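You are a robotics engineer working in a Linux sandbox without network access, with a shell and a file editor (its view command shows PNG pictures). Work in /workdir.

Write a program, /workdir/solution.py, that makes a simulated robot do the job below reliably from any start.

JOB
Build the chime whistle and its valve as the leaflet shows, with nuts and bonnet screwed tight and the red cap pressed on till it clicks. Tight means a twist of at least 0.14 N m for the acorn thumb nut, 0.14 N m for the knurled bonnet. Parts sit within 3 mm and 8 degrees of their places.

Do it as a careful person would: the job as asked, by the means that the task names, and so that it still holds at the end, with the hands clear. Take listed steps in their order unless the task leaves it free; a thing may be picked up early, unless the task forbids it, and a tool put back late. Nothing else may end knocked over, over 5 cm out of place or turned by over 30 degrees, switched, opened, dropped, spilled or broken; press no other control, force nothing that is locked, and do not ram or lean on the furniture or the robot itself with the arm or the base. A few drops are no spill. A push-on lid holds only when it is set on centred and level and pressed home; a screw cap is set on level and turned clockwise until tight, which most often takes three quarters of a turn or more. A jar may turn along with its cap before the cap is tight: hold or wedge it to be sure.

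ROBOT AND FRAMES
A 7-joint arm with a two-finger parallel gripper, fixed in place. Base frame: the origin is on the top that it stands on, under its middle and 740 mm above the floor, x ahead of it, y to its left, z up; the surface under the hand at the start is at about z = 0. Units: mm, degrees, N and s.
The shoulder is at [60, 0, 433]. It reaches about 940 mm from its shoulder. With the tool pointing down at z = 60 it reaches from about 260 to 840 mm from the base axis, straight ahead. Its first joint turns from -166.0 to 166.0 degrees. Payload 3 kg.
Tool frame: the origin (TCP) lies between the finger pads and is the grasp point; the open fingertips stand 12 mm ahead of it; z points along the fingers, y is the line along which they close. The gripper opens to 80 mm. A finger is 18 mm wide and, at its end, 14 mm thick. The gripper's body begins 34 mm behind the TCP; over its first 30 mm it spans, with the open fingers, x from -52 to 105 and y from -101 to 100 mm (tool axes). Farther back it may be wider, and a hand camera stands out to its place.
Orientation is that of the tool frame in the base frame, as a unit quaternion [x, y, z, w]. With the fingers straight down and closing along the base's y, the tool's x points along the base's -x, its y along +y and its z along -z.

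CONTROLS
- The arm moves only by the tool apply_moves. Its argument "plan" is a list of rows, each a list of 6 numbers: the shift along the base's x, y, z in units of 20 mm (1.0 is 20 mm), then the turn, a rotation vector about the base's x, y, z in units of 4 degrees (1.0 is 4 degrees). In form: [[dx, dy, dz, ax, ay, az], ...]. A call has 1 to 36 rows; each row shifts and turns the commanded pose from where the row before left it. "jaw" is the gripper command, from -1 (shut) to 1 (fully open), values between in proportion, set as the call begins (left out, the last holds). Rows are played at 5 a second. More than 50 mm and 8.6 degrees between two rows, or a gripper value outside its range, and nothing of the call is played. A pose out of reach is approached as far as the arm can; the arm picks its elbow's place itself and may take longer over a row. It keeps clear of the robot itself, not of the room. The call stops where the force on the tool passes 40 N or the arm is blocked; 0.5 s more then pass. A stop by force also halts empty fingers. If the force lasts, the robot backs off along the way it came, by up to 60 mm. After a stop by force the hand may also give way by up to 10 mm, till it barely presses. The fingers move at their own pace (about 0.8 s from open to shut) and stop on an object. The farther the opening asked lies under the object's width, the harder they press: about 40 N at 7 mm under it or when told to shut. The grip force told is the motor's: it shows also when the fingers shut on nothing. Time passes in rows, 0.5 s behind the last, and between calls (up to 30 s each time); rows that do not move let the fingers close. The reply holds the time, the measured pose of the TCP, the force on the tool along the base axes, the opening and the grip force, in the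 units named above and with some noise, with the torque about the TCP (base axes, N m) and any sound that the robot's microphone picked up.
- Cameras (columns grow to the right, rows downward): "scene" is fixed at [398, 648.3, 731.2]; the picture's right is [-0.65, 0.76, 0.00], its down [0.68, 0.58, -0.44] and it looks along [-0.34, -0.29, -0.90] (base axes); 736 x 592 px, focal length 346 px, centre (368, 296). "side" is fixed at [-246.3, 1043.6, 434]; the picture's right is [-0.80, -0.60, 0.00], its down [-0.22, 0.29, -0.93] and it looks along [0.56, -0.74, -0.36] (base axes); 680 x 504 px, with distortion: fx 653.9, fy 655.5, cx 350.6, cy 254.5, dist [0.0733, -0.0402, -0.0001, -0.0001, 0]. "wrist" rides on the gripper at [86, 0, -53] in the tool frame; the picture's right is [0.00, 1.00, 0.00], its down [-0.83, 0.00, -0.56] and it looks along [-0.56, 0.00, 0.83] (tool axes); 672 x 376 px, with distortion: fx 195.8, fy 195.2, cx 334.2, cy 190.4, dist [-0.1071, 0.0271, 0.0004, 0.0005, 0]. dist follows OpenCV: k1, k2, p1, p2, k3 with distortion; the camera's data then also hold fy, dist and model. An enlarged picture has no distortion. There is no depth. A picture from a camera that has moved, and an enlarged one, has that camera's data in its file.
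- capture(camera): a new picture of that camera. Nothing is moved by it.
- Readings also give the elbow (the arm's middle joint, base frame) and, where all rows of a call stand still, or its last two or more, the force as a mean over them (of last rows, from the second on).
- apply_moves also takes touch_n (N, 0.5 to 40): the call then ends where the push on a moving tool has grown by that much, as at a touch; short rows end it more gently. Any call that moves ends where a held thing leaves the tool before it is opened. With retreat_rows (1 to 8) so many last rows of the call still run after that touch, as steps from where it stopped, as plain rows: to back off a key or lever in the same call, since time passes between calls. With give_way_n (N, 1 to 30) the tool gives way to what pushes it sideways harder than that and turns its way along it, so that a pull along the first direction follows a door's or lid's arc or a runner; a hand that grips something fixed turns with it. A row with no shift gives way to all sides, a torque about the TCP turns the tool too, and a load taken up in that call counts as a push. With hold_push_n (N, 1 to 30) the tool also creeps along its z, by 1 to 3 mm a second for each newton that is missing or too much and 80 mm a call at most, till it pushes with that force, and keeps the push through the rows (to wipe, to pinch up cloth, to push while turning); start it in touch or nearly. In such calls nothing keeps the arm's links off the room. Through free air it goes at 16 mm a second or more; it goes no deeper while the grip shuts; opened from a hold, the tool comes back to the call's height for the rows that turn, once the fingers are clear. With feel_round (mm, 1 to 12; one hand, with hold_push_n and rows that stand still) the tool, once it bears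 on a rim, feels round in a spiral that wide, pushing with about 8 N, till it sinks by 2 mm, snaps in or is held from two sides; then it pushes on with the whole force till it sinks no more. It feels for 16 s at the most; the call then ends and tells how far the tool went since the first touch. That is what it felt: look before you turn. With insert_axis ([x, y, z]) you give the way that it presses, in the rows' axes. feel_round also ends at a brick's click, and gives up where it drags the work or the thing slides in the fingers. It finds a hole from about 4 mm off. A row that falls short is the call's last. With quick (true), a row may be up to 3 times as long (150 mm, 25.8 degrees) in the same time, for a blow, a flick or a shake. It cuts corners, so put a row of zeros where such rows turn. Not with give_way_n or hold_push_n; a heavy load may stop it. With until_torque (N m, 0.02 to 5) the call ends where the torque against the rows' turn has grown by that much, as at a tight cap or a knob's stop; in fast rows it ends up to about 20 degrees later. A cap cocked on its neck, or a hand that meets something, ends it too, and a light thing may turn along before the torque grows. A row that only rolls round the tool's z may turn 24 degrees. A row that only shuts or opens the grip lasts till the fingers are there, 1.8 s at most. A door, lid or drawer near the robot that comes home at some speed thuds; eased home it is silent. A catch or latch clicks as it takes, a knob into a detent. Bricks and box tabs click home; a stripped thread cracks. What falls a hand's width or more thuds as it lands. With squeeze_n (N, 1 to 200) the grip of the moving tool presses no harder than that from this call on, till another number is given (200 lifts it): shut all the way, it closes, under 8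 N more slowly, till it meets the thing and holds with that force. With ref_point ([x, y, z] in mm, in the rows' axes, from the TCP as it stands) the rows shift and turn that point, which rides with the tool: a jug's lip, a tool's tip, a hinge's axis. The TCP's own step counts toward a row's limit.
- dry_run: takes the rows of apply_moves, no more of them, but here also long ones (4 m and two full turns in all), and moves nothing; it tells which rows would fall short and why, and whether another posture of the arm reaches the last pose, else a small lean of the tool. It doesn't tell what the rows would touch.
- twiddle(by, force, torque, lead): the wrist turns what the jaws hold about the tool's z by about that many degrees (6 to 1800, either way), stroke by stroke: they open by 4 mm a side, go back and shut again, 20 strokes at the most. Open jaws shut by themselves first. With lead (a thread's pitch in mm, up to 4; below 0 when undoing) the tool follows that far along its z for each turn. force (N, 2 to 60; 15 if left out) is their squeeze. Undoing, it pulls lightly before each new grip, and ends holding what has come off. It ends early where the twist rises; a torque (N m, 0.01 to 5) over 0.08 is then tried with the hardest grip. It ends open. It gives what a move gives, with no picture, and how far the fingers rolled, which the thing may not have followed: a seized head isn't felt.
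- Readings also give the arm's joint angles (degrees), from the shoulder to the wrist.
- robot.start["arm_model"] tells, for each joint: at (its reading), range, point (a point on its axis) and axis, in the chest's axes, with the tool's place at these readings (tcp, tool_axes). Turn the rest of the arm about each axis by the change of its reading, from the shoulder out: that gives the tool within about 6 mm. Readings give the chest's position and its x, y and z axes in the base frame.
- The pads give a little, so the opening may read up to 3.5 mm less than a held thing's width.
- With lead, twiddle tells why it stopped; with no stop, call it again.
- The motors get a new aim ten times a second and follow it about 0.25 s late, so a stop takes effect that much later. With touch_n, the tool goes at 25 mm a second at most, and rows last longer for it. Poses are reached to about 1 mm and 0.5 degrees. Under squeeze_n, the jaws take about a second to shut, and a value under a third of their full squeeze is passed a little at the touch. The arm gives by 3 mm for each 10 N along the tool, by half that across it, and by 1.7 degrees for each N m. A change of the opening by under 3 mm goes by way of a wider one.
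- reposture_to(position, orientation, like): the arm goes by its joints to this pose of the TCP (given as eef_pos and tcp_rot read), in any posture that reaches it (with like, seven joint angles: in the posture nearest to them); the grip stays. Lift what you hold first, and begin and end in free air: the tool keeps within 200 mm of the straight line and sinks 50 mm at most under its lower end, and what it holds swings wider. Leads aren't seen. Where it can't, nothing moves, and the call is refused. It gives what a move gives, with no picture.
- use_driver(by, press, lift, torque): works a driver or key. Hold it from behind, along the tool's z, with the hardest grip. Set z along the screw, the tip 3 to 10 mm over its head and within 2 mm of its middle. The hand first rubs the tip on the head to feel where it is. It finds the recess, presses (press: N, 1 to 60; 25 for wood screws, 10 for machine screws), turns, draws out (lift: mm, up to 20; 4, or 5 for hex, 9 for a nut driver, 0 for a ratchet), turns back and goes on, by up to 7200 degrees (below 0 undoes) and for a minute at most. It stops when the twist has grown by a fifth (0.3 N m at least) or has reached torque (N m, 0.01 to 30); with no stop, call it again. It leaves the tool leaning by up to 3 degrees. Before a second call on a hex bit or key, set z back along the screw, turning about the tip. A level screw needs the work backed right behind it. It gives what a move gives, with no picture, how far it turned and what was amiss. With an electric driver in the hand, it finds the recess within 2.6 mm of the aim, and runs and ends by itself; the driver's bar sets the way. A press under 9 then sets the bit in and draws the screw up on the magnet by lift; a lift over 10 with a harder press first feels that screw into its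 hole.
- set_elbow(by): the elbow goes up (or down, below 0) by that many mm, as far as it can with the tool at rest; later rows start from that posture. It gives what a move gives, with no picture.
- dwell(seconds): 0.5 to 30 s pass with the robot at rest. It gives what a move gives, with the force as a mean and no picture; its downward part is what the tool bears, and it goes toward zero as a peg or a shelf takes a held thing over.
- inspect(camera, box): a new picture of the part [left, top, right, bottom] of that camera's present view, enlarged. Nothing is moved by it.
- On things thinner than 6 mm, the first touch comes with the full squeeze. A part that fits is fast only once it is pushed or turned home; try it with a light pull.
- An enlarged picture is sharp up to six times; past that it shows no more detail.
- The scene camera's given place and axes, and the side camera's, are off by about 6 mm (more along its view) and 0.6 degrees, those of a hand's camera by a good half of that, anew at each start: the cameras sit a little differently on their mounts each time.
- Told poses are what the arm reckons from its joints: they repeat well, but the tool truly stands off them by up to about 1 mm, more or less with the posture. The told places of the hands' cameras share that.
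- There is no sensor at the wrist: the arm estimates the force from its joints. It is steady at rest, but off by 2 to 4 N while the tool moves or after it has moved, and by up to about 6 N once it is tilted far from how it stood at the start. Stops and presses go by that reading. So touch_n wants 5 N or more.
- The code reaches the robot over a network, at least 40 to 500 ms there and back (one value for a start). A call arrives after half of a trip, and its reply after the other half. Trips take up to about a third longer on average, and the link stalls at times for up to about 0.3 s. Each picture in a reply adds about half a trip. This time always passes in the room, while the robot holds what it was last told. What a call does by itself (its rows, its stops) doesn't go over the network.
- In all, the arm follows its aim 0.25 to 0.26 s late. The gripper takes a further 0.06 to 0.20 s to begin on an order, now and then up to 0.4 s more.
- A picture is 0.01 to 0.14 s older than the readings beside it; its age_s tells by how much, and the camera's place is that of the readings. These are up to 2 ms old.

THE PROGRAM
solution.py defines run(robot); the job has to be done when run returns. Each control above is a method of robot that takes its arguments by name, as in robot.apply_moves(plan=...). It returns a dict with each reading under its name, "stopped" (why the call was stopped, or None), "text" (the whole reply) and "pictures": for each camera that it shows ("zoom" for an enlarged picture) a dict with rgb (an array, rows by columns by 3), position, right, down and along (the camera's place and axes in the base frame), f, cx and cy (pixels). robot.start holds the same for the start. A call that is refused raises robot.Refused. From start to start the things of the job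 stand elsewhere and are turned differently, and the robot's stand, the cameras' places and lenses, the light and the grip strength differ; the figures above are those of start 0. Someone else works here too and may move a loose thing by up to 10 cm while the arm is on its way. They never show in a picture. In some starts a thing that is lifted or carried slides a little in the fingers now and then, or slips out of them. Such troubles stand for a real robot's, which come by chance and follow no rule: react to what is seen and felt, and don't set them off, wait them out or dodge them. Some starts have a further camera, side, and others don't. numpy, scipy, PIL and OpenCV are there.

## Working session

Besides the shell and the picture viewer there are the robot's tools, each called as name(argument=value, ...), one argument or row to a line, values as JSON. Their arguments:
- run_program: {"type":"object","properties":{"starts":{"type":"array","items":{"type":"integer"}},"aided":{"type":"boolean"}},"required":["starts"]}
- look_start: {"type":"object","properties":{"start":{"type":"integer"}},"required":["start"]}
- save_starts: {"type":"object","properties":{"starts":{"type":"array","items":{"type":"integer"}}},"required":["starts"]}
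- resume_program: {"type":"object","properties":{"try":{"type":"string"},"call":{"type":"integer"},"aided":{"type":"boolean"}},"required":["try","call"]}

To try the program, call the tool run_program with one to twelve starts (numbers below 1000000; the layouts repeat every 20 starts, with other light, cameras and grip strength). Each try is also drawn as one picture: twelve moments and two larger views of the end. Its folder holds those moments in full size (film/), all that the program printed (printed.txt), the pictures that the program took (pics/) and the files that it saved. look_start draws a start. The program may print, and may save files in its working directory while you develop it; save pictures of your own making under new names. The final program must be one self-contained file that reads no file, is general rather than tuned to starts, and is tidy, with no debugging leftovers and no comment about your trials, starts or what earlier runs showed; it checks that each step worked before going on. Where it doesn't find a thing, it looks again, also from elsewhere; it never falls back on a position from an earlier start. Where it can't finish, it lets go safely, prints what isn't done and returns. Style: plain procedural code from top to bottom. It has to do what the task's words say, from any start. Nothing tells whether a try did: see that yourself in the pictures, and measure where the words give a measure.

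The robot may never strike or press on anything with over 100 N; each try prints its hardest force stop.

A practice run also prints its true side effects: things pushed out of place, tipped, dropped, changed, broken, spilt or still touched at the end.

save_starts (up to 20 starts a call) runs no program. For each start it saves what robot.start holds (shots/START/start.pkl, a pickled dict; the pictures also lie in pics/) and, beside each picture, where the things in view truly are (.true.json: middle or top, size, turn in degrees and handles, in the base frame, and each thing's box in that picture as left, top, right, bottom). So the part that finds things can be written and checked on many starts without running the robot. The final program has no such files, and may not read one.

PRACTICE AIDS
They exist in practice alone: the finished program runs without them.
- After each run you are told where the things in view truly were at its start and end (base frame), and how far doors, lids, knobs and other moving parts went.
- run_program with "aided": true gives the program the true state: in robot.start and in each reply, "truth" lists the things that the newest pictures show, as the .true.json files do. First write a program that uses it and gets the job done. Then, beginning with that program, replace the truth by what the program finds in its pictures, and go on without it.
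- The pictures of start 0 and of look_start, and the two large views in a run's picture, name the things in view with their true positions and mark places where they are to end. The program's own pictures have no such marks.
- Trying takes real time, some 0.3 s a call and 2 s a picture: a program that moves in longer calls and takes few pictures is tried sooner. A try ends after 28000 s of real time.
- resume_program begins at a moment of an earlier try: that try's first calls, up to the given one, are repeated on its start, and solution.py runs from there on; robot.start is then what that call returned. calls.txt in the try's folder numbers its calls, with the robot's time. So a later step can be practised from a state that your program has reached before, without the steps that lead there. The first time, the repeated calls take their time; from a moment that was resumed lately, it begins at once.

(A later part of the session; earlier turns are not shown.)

View /tmp/a.png

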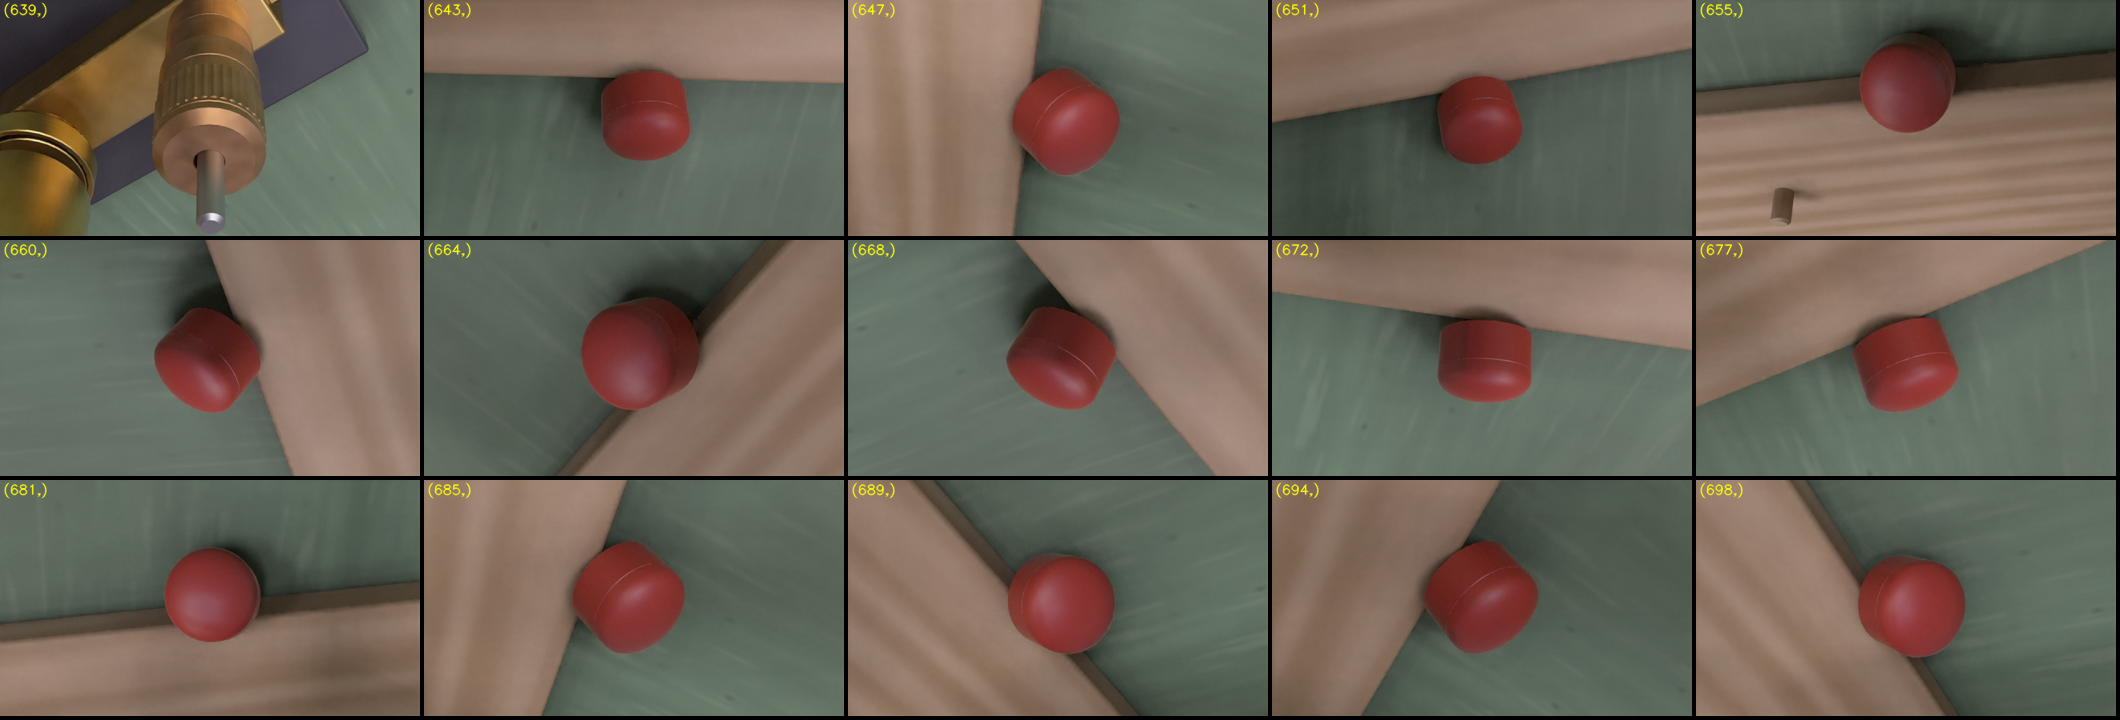

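```bash
cd /workdir; wc -l src/*.py; cat src/10_shapes.py src/12_fixtures.py
```

```text
    11 src/00_head.py
    60 src/10_shapes.py
    47 src/12_fixtures.py
    23 src/15_hand.py
   105 src/20_geom.py
   221 src/30_camera.py
    30 src/32_colour.py
    37 src/35_models.py
    80 src/40_arm.py
   102 src/42_room.py
   118 src/45_furniture.py
   228 src/47_parts.py
   196 src/50_motion.py
   167 src/55_survey.py
   260 src/60_plan.py
   205 src/65_take.py
   124 src/70_fit.py
   107 src/80_screw.py
    92 src/90_run.py
  2213 total
# ---------------------------------------------------------------- the kit

def turned(profile, pieces, colour, filled=0.9, crisp=1.0, sway=0.7, ribbed=0.0, **more):
    """A lathe-turned part. The profile runs (radius, height) from the foot up the outside and back
    down the inside; pieces are the height ranges in which the outside is convex."""
    profile = np.array(profile, float)
    along = np.roll(profile, -1, 0) - profile
    normal = np.column_stack([along[:, 1], -along[:, 0]]) / np.linalg.norm(along, axis=1)[:, None]
    radius, height = profile.max(0)
    solid = np.zeros((int(height * 10) + 3, int(radius * 10) + 3), np.uint8)
    cv2.fillPoly(solid, [np.rint(profile * 10 + [0, 1]).astype(np.int32)], 1)
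    solid = cv2.erode(solid, np.ones((3, 3), np.uint8))
    outside = profile[:np.flatnonzero(profile[:, 1] == height)[0] + 1]
    rings = []
    for low, high, widest in pieces:
        ring = outside[(outside[:, 1] >= low) & (outside[:, 1] <= high) & (outside[:, 0] <= widest)]
        rings.append(np.vstack([np.column_stack([r * CIRCLE, np.full(len(CIRCLE), h)]) for r, h in ring]))
    sharp = (normal * np.roll(normal, 1, 0)).sum(1) < 0.8
    skin = [a + (b - a) * share for a, b in zip(outside, outside[1:])
            for share in np.linspace(0, 1, int(np.linalg.norm(b - a) / 6) + 1, endpoint=False)] + [outside[-1]]
    skin = np.array([(r * x, r * y, h) for r, h in skin for x, y in CIRCLE[::1 if r > 7 else 2]])
    return dict(profile=profile, normal=normal, sharp=sharp & (profile[:, 0] > 0.5), solid=solid, rings=rings, skin=skin,
                radius=radius, height=height, colour=colour, filled=filled, crisp=crisp, sway=sway, ribbed=ribbed, **more)


def chamber(r):
    profile = [(3.5, 0), (8, 0), (8, 2), (4 + 0.52 * r, 6.6), (r, 11.5), (r, 21), (r - 2, 21), (r - 2, 12), (3.5, 12)]
    return turned(profile, [(0, 21, r)], 'brass', kind='chamber', grips=[(h, 2 * r) for h in (16.5, 13, 9)],
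                  rest=93 - np.degrees(np.arctan2(r - 8, 11.5)), sway=6)


def spindle(r, h):
    profile = [(3.5, 0), (6.5, 0), (6.5, 6.5), (r, 6.5), (r, 9.5), (6.5, 9.5), (6.5, h), (3.5, h)]
    return turned(profile, [(0, h, 6.5), (6.5, 9.5, r)], 'brass', kind='spindle', grips=[(h - 12, 13), (h - 24, 13)],
                  rest=90 + np.degrees(np.arctan2(r - 6.5, h - 9.5)), low_grips=[(22, 13)])


def bell(r, h):
    profile = [(r - 1.5, 0), (r, 0), (r, h - 7.5), (r + 0.4, h - 6.5), (r - 0.2, h - 5.5), (r - 0.3, h - 3), (r - 1.3, h - 1.2),
               (r - 3, h - 0.3), (r - 5, h), (3.5, h), (3.5, h - 3), (r - 1.5, h - 3)]
    return turned(profile, [(0, h, r + 1)], 'brass', kind='bell', grips=[(z, 2 * r) for z in (h - 15, h - 24, 14)], rest=90)


SHAPES = {
    'small chamber': chamber(13), 'middle chamber': chamber(16), 'large chamber': chamber(19),
    'small spindle': spindle(10.5, 57), 'middle spindle': spindle(13.5, 70), 'large spindle': spindle(16.5, 84),
    'small bell': bell(13, 45), 'middle bell': bell(16, 58), 'large bell': bell(19, 72),
    'nut': turned([(3.3, 0), (10.1, 0), (10.1, 10), (9, 11), (5.5, 11), (3.6, 13), (5.2, 14.8), (6, 17), (5.6, 19.5),
                   (3.8, 22.3), (0.6, 25), (0, 25), (0, 10), (3.3, 10)],
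                  [(0, 11, 11), (13, 25, 7)], 'brass', kind='nut', grips=[(6, 20.2), (8, 20.2), (10.3, 20.2)], rest=117, sway=3,
                  top_grip=(18, 12)),
    'spring': turned([(4.6, 0), (5.65, 0), (5.65, 29.5), (4.6, 29.5)], [(0, 30, 6)], 'steel', 0.7, kind='spring', grips=[(24, 11.5)], rest=90,
                     ribbed=0.25, low_grips=[(15, 11.5), (6, 11.5)]),
    'plunger': turned([(0, 0), (2, 0), (3.7, 1.7), (3.7, 8.8), (6.4, 8.8), (6.4, 16.3), (5.2, 17.5), (3, 17.5), (3, 43), (2, 44), (0, 44)],
                      [(0, 8.8, 4), (8.8, 17.5, 7), (17.5, 44, 3)], 'steel', 0.35, 0.8, kind='plunger', grips=[(33, 6), (13, 12.6)], rest=97, ribbed=-0.3),
    'bonnet': turned([(9.2, 0), (13, 0), (13, 30), (10.5, 33), (3.5, 33), (3.5, 24), (9.2, 24)],
                     [(0, 33, 13)], 'brass', kind='bonnet', grips=[(25, 26), (29, 26), (12, 26)], rest=90),
    'cap': turned([(3, 0), (11, 0), (11, 11), (10, 13), (7, 14.5), (0.1, 15), (0, 15), (0, 9), (3, 9)],
                  [(0, 15, 11)], 'red', kind='cap', grips=[(7, 22), (10, 22), (4, 22)], rest=90, sway=6),
}
SIZES = ('small', 'middle', 'large')
STUDS = {'small': (-92.0, 0, 113.0), 'middle': (-36.0, 0, 126.4), 'large': (26.0, 0, 140.0)}
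VALVE = np.array([92.0, 0, 64.0])
PLATE = np.array([(-124.5, -44.6, 0), (124.5, 44.6, 11.7)])
BAR = np.array([(-111.8, -13.2, 11.7), (109.3, 13.2, 31.8)])
FITTINGS = [(turned([(0, 0), (3, 0), (3, z - 34), (1.6, z - 32), (0, z - 32)], [(0, z, 3)], 'steel'), np.array([x, 0, 32.0]))
            for x, _, z in STUDS.values()]
FITTINGS.append((turned([(0, 0), (12, 0), (12, 24.5), (9, 24.5), (9, 31), (8, 32), (6.7, 32), (6.7, 12), (0, 12)],
                        [(0, 24.5, 12), (24.5, 32, 9)], 'copper'), VALVE - 32 * UP))
STAND = np.array([(-220, -135, 55), (155, 225, 102)], float)
BOARD = np.array([(-150, -110, 0), (150, 110, 10)], float)
PEGS = np.array([(x, y) for x in (-100, 100) for y in (-72, 0, 72)] + [(0, -55), (0, 55)], float)
LEAFLET = np.array([(0, -212.5, 2), (0, 212.5, 307)], float)
LEAFLET_LEAN = 30.0
EASEL = np.array([[(0, -214, -20), (195, 214, 5)], [(110, -155, 0), (225, 155, 200)]], float)  # its foot and its strut
WALL = 226.0
MAP_STEP = 5.0
MAP = np.dstack(np.meshgrid(np.arange(-500, 1000, MAP_STEP), np.arange(-950, 950, MAP_STEP)))


def step(title, name, onto, bare, entry, inside, home, drop=0.0, push=12, **more):
    """A step of the leaflet. The part goes onto something of which the top bare mm can be seen. Entry,
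    inside and home are heights of its foot: as it meets that, as it is surely on, and as it sits.
    It is pushed on with up to push N and may be let go up to drop mm short of home."""
    over = onto[1] + onto[0]['height'] * UP
    return dict(title=title, name=name, onto=onto, over=over, bare=bare, entry=entry, inside=inside, home=home, drop=drop, push=push, **more)


def leaflet_steps():
    studs = [(size, stud, STUDS[size][2]) for size, stud in zip(SIZES, FITTINGS)]
    steps = [step(f'{size} chamber', f'{size} chamber', stud, 20, tip, tip - 8, 31.8, 66) for size, stud, tip in studs]
    steps += [step(f'{size} spindle', f'{size} spindle', stud, 20, tip, tip - 8, 44.2, 20) for size, stud, tip in studs]
    for size, stud, tip in studs:
        entry = tip + 3 - SHAPES[f'{size} bell']['height']
        steps.append(step(f'{size} bell', f'{size} bell', stud, 10, entry, entry - 5, 61.0, 2))
    for size, stud, tip in studs:
        tight = 61.0 + SHAPES[f'{size} bell']['height']
        steps.append(step(f'nut on the {size} bell', 'nut', stud, 6, tip, tip + 2, tip - 1.5, tight=tight, grip=(15,)))
    spring, plunger = SHAPES['spring'], SHAPES['plunger']
    return steps + [
        step('spring', 'spring', FITTINGS[3], 8, 64, 56, 44, 10),
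        step('plunger', 'plunger', (spring, VALVE - 20.6 * UP), 6, 74, 70, 65.5),
        step('bonnet', 'bonnet', (plunger, VALVE + 2 * UP), 18, 86, 62.7, 60.3, tight=56.5, grip=(27, 30, 33, 35, 37)),
        step('red cap', 'cap', (plunger, VALVE + 2 * UP), 14, 110, 105, 101.5, push=18)]


STEPS = leaflet_steps()
```

```bash
cd /workdir; cat src/47_parts.py src/35_models.py
```

```text
# ---------------------------------------------------------------- finding the parts

def platforms(cell):
    """The flat things that a part can rest on, apart from the table: the pose and the box of each."""
    return [(board, BOARD) for board in cell['boards']] + [(cell['manifold'], PLATE)]


def ground_under(cell, point):
    return max([box[1, 2] for pose, box in platforms(cell) if np.all(np.abs(relative(pose, point)[:2]) < box[1, :2])], default=0.0)


def resting(name, spot, axis, ground):
    """A part with its middle over a spot and its lowest point on the ground."""
    shape = SHAPES[name]
    lowest_point = (shape['profile'][:, 1] * axis[2] - shape['profile'][:, 0] * np.hypot(*axis[:2])).min()
    return dict(name=name, axis=axis, foot=np.append(spot[:2] - axis[:2] * shape['height'] / 2, ground - lowest_point))


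def can_rest(cell, part, ground):
    """Whether a part's middle is over a platform, if it is on one, or else the part is clear of them all."""
    points = surface(part) if ground == 0 else middle(part)[None] * [1, 1, 0] + 5 * UP
    inside = -min(box_distance(relative(pose, points), box[0] - 99 * UP, box[1] + 99 * UP * (ground > 0)).min() for pose, box in platforms(cell))
    return inside < 2 if ground == 0 else inside > -1


def stances(shape):
    """The directions that the axis of a part at rest can have."""
    axes = [UP] + list(pointing(np.arange(0, 360, 15), shape['rest']))
    return axes + [-UP] * (shape['kind'] in ('chamber', 'bell', 'bonnet', 'cap'))


def bodies(part):
    """The convex pieces of a part, as points."""
    frame = frame_about(part['axis'])
    return [part['foot'] + ring @ frame.T for ring in SHAPES[part['name']]['rings']]


def tinted(cell, view):
    return (colours(cell, view)['brass'] + colours(cell, view)['red'] > 0.5).astype(np.float32)


def free_ground(cell, view):
    """A mask of the pixels that show neither the hand nor any of the big things. Brass or red that shows
    against a plain side of one of these is taken to stand before it."""
    plain = [box_edges(STAND[0] - 8, STAND[1] + 8, 40)[0], placed(cell['manifold'], corners(PLATE[0] - 2, PLATE[1] + 2))]
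    pieces = [corners(BAR[0] - 3, BAR[1] + (34, 3, 2))] + [foot + ring * [1.3, 1.3, 1.02] for shape, foot in FITTINGS for ring in shape['rings']]
    pieces += [body + 2 * unit(body - middle(part)) for part in cell['built'] for body in bodies(part)]
    coloured = [placed(cell['manifold'], piece) for piece in pieces]
    if cell['leaflet'] is not None:
        sheet = placed(cell['leaflet'], box_edges(LEAFLET[0] - 5, LEAFLET[1] + 5, 40)[0] @ turn(1, LEAFLET_LEAN).T)
        plain += [sheet] + [placed(cell['leaflet'], piece) for piece in (corners(*EASEL[0]) * [1, 1.01, 0], corners(*EASEL[1]))]
        coloured += [sheet] * int((relative(cell['leaflet'], view['p']) @ turn(1, LEAFLET_LEAN))[0] < 10)
    mask = np.ones_like(uncovered(view))
    for body in plain:
        paint(view, mask, body, 0)
    mask = np.maximum(mask, tinted(cell, view)) * uncovered(view)
    for body in coloured:
        paint(view, mask, body, 0)
    return mask


def flatten(cell, view):
    """What a picture shows, laid out on the table top at one millimetre a pixel."""
    height, width = view['rgb'].shape[:2]
    rim = at_height(view, np.array([(0, 0), (width, 0), (0, height), (width, height)]), 0)[:, :2]
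    centre = at_height(view, np.array([width, height]) / 2, 0)[:2]
    origin, end = np.maximum(rim.min(0), centre - 380) - 70, np.minimum(rim.max(0), centre + 380) + 70
    x, y = np.meshgrid(*[np.arange(a, b) for a, b in zip(origin, end)])
    pixels = project(view, np.dstack([x, y, 0 * x]))
    table, around = (on_map(layer, np.dstack([x, y])) > 0.5 for layer in (cell['table'], cv2.dilate(cell['table'], disc(41))))
    known = (sample(free_ground(cell, view), pixels) > 0.99) & (table | around & (sample(tinted(cell, view), pixels) > 0.99))
    flat = dict(view=view, origin=origin, known=known.astype(np.float32), parts=[])
    nearness = max(1, 0.77 * view['p'][2] / max(view['p'][2] - 82, 0.3 * view['p'][2]))
    foreign = cv2.blur(sample(colours(cell, view)['table'] + colours(cell, view)['wood'], pixels), (3, 3)) < 0.75
    for colour, (least, most) in COLOURS.items():
        mask = sample(colours(cell, view)[colour], pixels)
        stretch = (foreign if colour == 'steel' else mask > 0.2) | (colour != 'brass') & ~in_picture(view, pixels, 1)
        expanse = cv2.morphologyEx(stretch.astype(np.uint8), cv2.MORPH_OPEN, disc(int(most * nearness) | 1))
        mask *= 1 - cv2.dilate(expanse * in_picture(view, pixels, 1), disc(9))
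        flat[colour] = cv2.morphologyEx(mask * known, cv2.MORPH_CLOSE, disc(least + 2))
    flat['steel'] *= 1 - cv2.dilate(np.maximum(flat['brass'], flat['red']), disc(5))
    return flat


def silhouette(flat, part):
    """The patch of table that a part hides, as a small mask and the place of its corner."""
    eye = flat['view']['p']
    shadows = [eye[:2] + (body - eye)[:, :2] * eye[2] / (eye[2] - body[:, 2:]) - flat['origin'] for body in bodies(part)]
    corner = np.floor(np.vstack(shadows).min(0)).astype(int) - 5
    mask = np.zeros((np.vstack(shadows).max(0).astype(int) - corner + 7)[::-1].clip(1, 400), np.float32)
    for shadow in shadows:
        cv2.fillConvexPoly(mask, cv2.convexHull(np.rint((shadow - corner) * 8).astype(np.int32)), 1, cv2.LINE_8, 3)
    return mask, corner


def window(image, corner, size):
    """A piece of an image, with zeros where it reaches beyond the image."""
    return cv2.warpAffine(image, np.array([[1, 0, -corner[0]], [0, 1, -corner[1]]], float), (int(size[1]), int(size[0])))


def coverage(flat, part):
    """How much of a part's outline is in sight, is filled by its colour, and is overrun by it."""
    mask, corner = silhouette(flat, part)
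    colour, known = (window(flat[key], corner, mask.shape) for key in (SHAPES[part['name']]['colour'], 'known'))
    rim = (cv2.dilate(mask, np.ones((7, 7))) - cv2.dilate(mask, np.ones((3, 3)))) * known
    seen, filled = (mask * known).sum(), (mask * known * colour).sum() + 10 * SHAPES[part['name']]['filled']
    return seen / mask.sum(), filled / (seen + 10), (rim * colour).sum() / (rim.sum() + 1)


def match_outline(cell, flat, colour, name, axis, spot, reach):
    """Shifts a part by up to reach mm to where its outline covers most of a colour."""
    part = resting(name, spot, axis, ground_under(cell, spot))
    mask, corner = silhouette(flat, part)
    gains = cv2.matchTemplate(window(colour, corner - reach, np.add(mask.shape, 2 * reach)), mask, cv2.TM_CCORR)
    shift = np.array(np.unravel_index(gains.argmax(), gains.shape)[::-1]) - reach
    return gains.max(), spot + np.append(shift, 0) * (1 - middle(part)[2] / flat['view']['p'][2])


def past(parts):
    """A test of which points can be seen past some parts."""
    return lambda view, points: ~np.any([behind_part(SHAPES[part['name']], part['foot'], part['axis'], points, view['p']) for part in parts], 0)


def fit_resting(flat, name, spot, axis, ground, spans):
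    """Fits the place of a part at rest, and the direction of one that lies on its side."""
    keep = past([other for other in flat['parts'] if 12 < np.linalg.norm((middle(other) - spot)[:2]) < 100])
    lying = abs(axis[2]) < 0.99
    tilt, prior = (SHAPES[name]['rest'], [3, 3, 10, SHAPES[name]['sway']]) if lying else (180 * (axis[2] < 0), [3, 3, 0.01, 0.01])

    def pose_of(values):
        part = resting(name, spot + np.append(values[:2], 0), pointing(heading(axis) + values[2], tilt + values[3]), ground)
        return part['foot'], part['axis']
    values, support, _ = fit_edges([flat['view']], part_model(SHAPES[name], pose_of), np.zeros(4), prior, spans, keep)
    foot, axis = pose_of(values)
    return dict(name=name, foot=foot, axis=axis), support


def ribs(view, part):
    """How much of a part's near side is crossed by edges, as the turns of a spring make them."""
    line = part['foot'] + np.linspace(0.15, 0.85, 80)[:, None] * SHAPES[part['name']]['height'] * part['axis']
    pixels = project(view, line + 3 * frame_about(part['axis'], view['p'] - part['foot'])[:, 0])
    slope = sum(way * sample(gradient, pixels) for way, gradient in zip(unit(pixels[-1] - pixels[0]), gradients(view)))
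    strength = (slope ** 2).sum(1)
    return np.mean(strength / (strength + (2 * EDGE_CONTRAST) ** 2))


def settle(cell, flat, name, axis, spot, spans=(2, 1.3, 0.8, 0.5, 0.4)):
    """Fits a resting part to a picture's edges; its merit tells how well it explains the picture."""
    best, first = dict(merit=-1), ground_under(cell, spot)
    ray = middle(resting(name, spot, axis, first)) - flat['view']['p']
    for ground in {ground_under(cell, spot + 9 * np.append(way, 0)) for way in CIRCLE[::3]}:
        part, support = fit_resting(flat, name, spot + ray * (ground - first) / ray[2], axis, ground, spans)
        seen, filled, overrun = coverage(flat, part)
        merit = min(support / SHAPES[name]['crisp'], max(support, 0.7)) * min(1, filled / SHAPES[name]['filled']) * (1 - overrun)
        merit *= (1 if can_rest(cell, part, ground) else 0.75) * (1 if axis[2] > 0.99 else 0.92)
        merit *= (0.4 + 0.6 * on_map(cell['table'], middle(part))) * (1 + SHAPES[name]['ribbed'] * ramp(ribs(flat['view'], part), 0.35, 0.7))
        if merit * min(1, seen + 0.15) > best['merit']:
            best = dict(part, merit=merit * min(1, seen + 0.15), likeness=merit, seen=seen)
    return best


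def identify(cell, flat, colour, blob):
    """The part that best explains a patch of one colour."""
    rows, columns = np.nonzero(blob)
    gains, eye = {}, flat['view']['p']
    centre = np.append(flat['origin'] + [columns.mean(), rows.mean()], 0)
    reach, guesses = int(min(max(np.ptp(rows), np.ptp(columns)) / 2, 45)) + 6, []
    for name, shape in SHAPES.items():
        if shape['colour'] == colour:
            gains[name] = (flat[colour] - 0.45 * shape['filled']) * flat['known']
            for axis in stances(shape):
                spot = centre + (eye - centre) * middle(resting(name, centre, axis, ground_under(cell, centre)))[2] / eye[2]
                score, spot = match_outline(cell, flat, gains[name], name, axis, spot * [1, 1, 0], reach)
                guesses.append((score * (1.1 if axis[2] > 0.99 else 1), spot, name, axis))
    guesses.sort(key=lambda guess: -guess[0])
    tried, fits = [], []
    for score, spot, name, axis in guesses:
        sure = any(fit['merit'] > SURE + 0.1 for fit in fits)
        enough = len(tried) >= (8 if sure else 14) or score < (0.7 if sure else 0.3) * guesses[0][0]
        if enough and (colour != 'steel' or any(name == other and abs(axis[2] - way[2]) < 0.5 for other, way in tried)):
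            continue
        if all(name != other or np.dot(axis, way) < 0.8 for other, way in tried):
            tried.append((name, axis))
            fits.append(settle(cell, flat, name, axis, match_outline(cell, flat, gains[name], name, axis, spot, 6)[1]))
    fits.sort(key=lambda fit: -fit['merit'])
    if colour == 'steel':
        for fit in {(fit['name'], fit['axis'][2] > 0.99): fit for fit in fits[::-1]}.values():
            shift = best_shift(flat['view'], *outline(SHAPES[fit['name']], fit['foot'], fit['axis'], eye), 10)
            spot = middle(fit) + shift - (middle(fit) - eye) * shift[2] / (middle(fit) - eye)[2]
            fits.append(settle(cell, flat, fit['name'], fit['axis'], spot * [1, 1, 0]))
    if fits and DOUBTFUL - 0.1 < fits[0]['merit'] < SURE + 0.1:
        fits += [settle(cell, flat, fit['name'], turn(2, angle) @ fit['axis'], middle(fit) * [1, 1, 0], WIDE_SPANS)
                 for fit in fits[:3] for angle in (0, -9, 9)[:1 if abs(fit['axis'][2]) > 0.99 else 3]]
    return max(fits, key=lambda fit: fit['merit'], default=dict(merit=0))


def blobs(flat, colour):
    """The patches of one colour that nothing accounts for yet, the largest first."""
    mask = cv2.morphologyEx((flat[colour] * flat['known'] > 0.4).astype(np.uint8), cv2.MORPH_OPEN, disc(COLOURS[colour][0]))
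    _, labels, stats, _ = cv2.connectedComponentsWithStats(mask)
    return [labels == k for k in 1 + np.argsort(-stats[1:, 4]) if stats[k, 4] > (30 if colour == 'steel' else 100)]


def account_for(flat, part):
    mask, corner = silhouette(flat, part)
    flat['known'] = flat['known'] * (1 - window(cv2.dilate(mask, np.ones((7, 7))), -corner, flat['known'].shape))
    flat['parts'] = flat['parts'] + [part]


def parts_in(cell, flat):
    """The parts in a picture that nothing accounts for yet."""
    found, before = [], dict(flat)
    for colour in COLOURS:
        for blob in blobs(flat, colour)[:8]:
            for _ in range(4):
                rest = [piece for piece in blobs(flat, colour) if (piece & blob).any()]
                part = identify(cell, flat, colour, rest[0]) if rest else dict(merit=0)
                if part['merit'] < DOUBTFUL:
                    break
                found.append(part)
                account_for(flat, part)
    for k, part in enumerate(found):
        alone, later = dict(before), [other for other in found[k + 1:] if np.linalg.norm(middle(other) - middle(part)) < 90]
        if later and part['merit'] < SURE + 0.15:
            for other in found[:k] + later:
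                account_for(alone, other)
            found[k] = max(part, settle(cell, alone, part['name'], part['axis'], middle(part) * [1, 1, 0]), key=lambda fit: fit['merit'])
    return found
def manifold_edges(cell, eye):
    """The edges of the manifold and of what is built on it that can be seen from the eye, in its own frame."""
    things = FITTINGS + [(SHAPES[part['name']], part['foot']) for part in cell['built']]
    edges = [box_edges(low, high, 4, eye) for low, high in (PLATE, BAR)]
    edges = [(points[points[:, 2] > box[0, 2]], ways[points[:, 2] > box[0, 2]]) for (points, ways), box in zip(edges, (PLATE, BAR))]
    edges += [outline(shape, foot, UP, eye, 1.2) for shape, foot in things]
    points, tangents = (np.vstack(column) for column in zip(*edges))
    owner = np.repeat(np.arange(len(edges)), [len(edge[0]) for edge in edges]) - 2
    hidden = crosses_box(points, eye, BAR[0] + 0.5, BAR[1] - 0.5)
    for k, (shape, foot) in enumerate(things):
        hidden |= (owner != k) & behind_part(shape, foot, UP, points, eye)
    return points[~hidden], tangents[~hidden]


def fit_manifold(cell, views, pose, prior, spans, keep=None):
    """Fits the manifold's x, y, yaw and z and the six figures of the camera's mounting error."""
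    def model(view, values):
        correct(view, values[4:])
        points, tangents = manifold_edges(cell, relative(values, view['p']) - values[3] * UP)

        def reproject(other):
            return project(correct(dict(view), other[4:]), placed(other, points) + other[3] * UP)
        return placed(values, points) + values[3] * UP, tangents @ turn(2, values[2]).T, reproject
    return fit_edges(views, model, np.concatenate([pose[:3], [0], cell['error']]), prior, spans, keep)


def fit_part(views, part, prior, spans, frame=None, keep=None):
    """Fits a part's middle (three figures, along frame) and the turn of its axis about frame's axes."""
    shape, centre = SHAPES[part['name']], middle(part)
    frame = np.eye(3) if frame is None else frame

    def pose_of(values):
        axis = spin(frame @ values[3:]) @ part['axis']
        return centre + frame @ values[:3] - axis * shape['height'] / 2, axis
    values, support, _ = fit_edges(views, part_model(shape, pose_of), np.zeros(6), prior, spans, keep)
    foot, axis = pose_of(values)
    return dict(part, foot=foot, axis=axis), support
```

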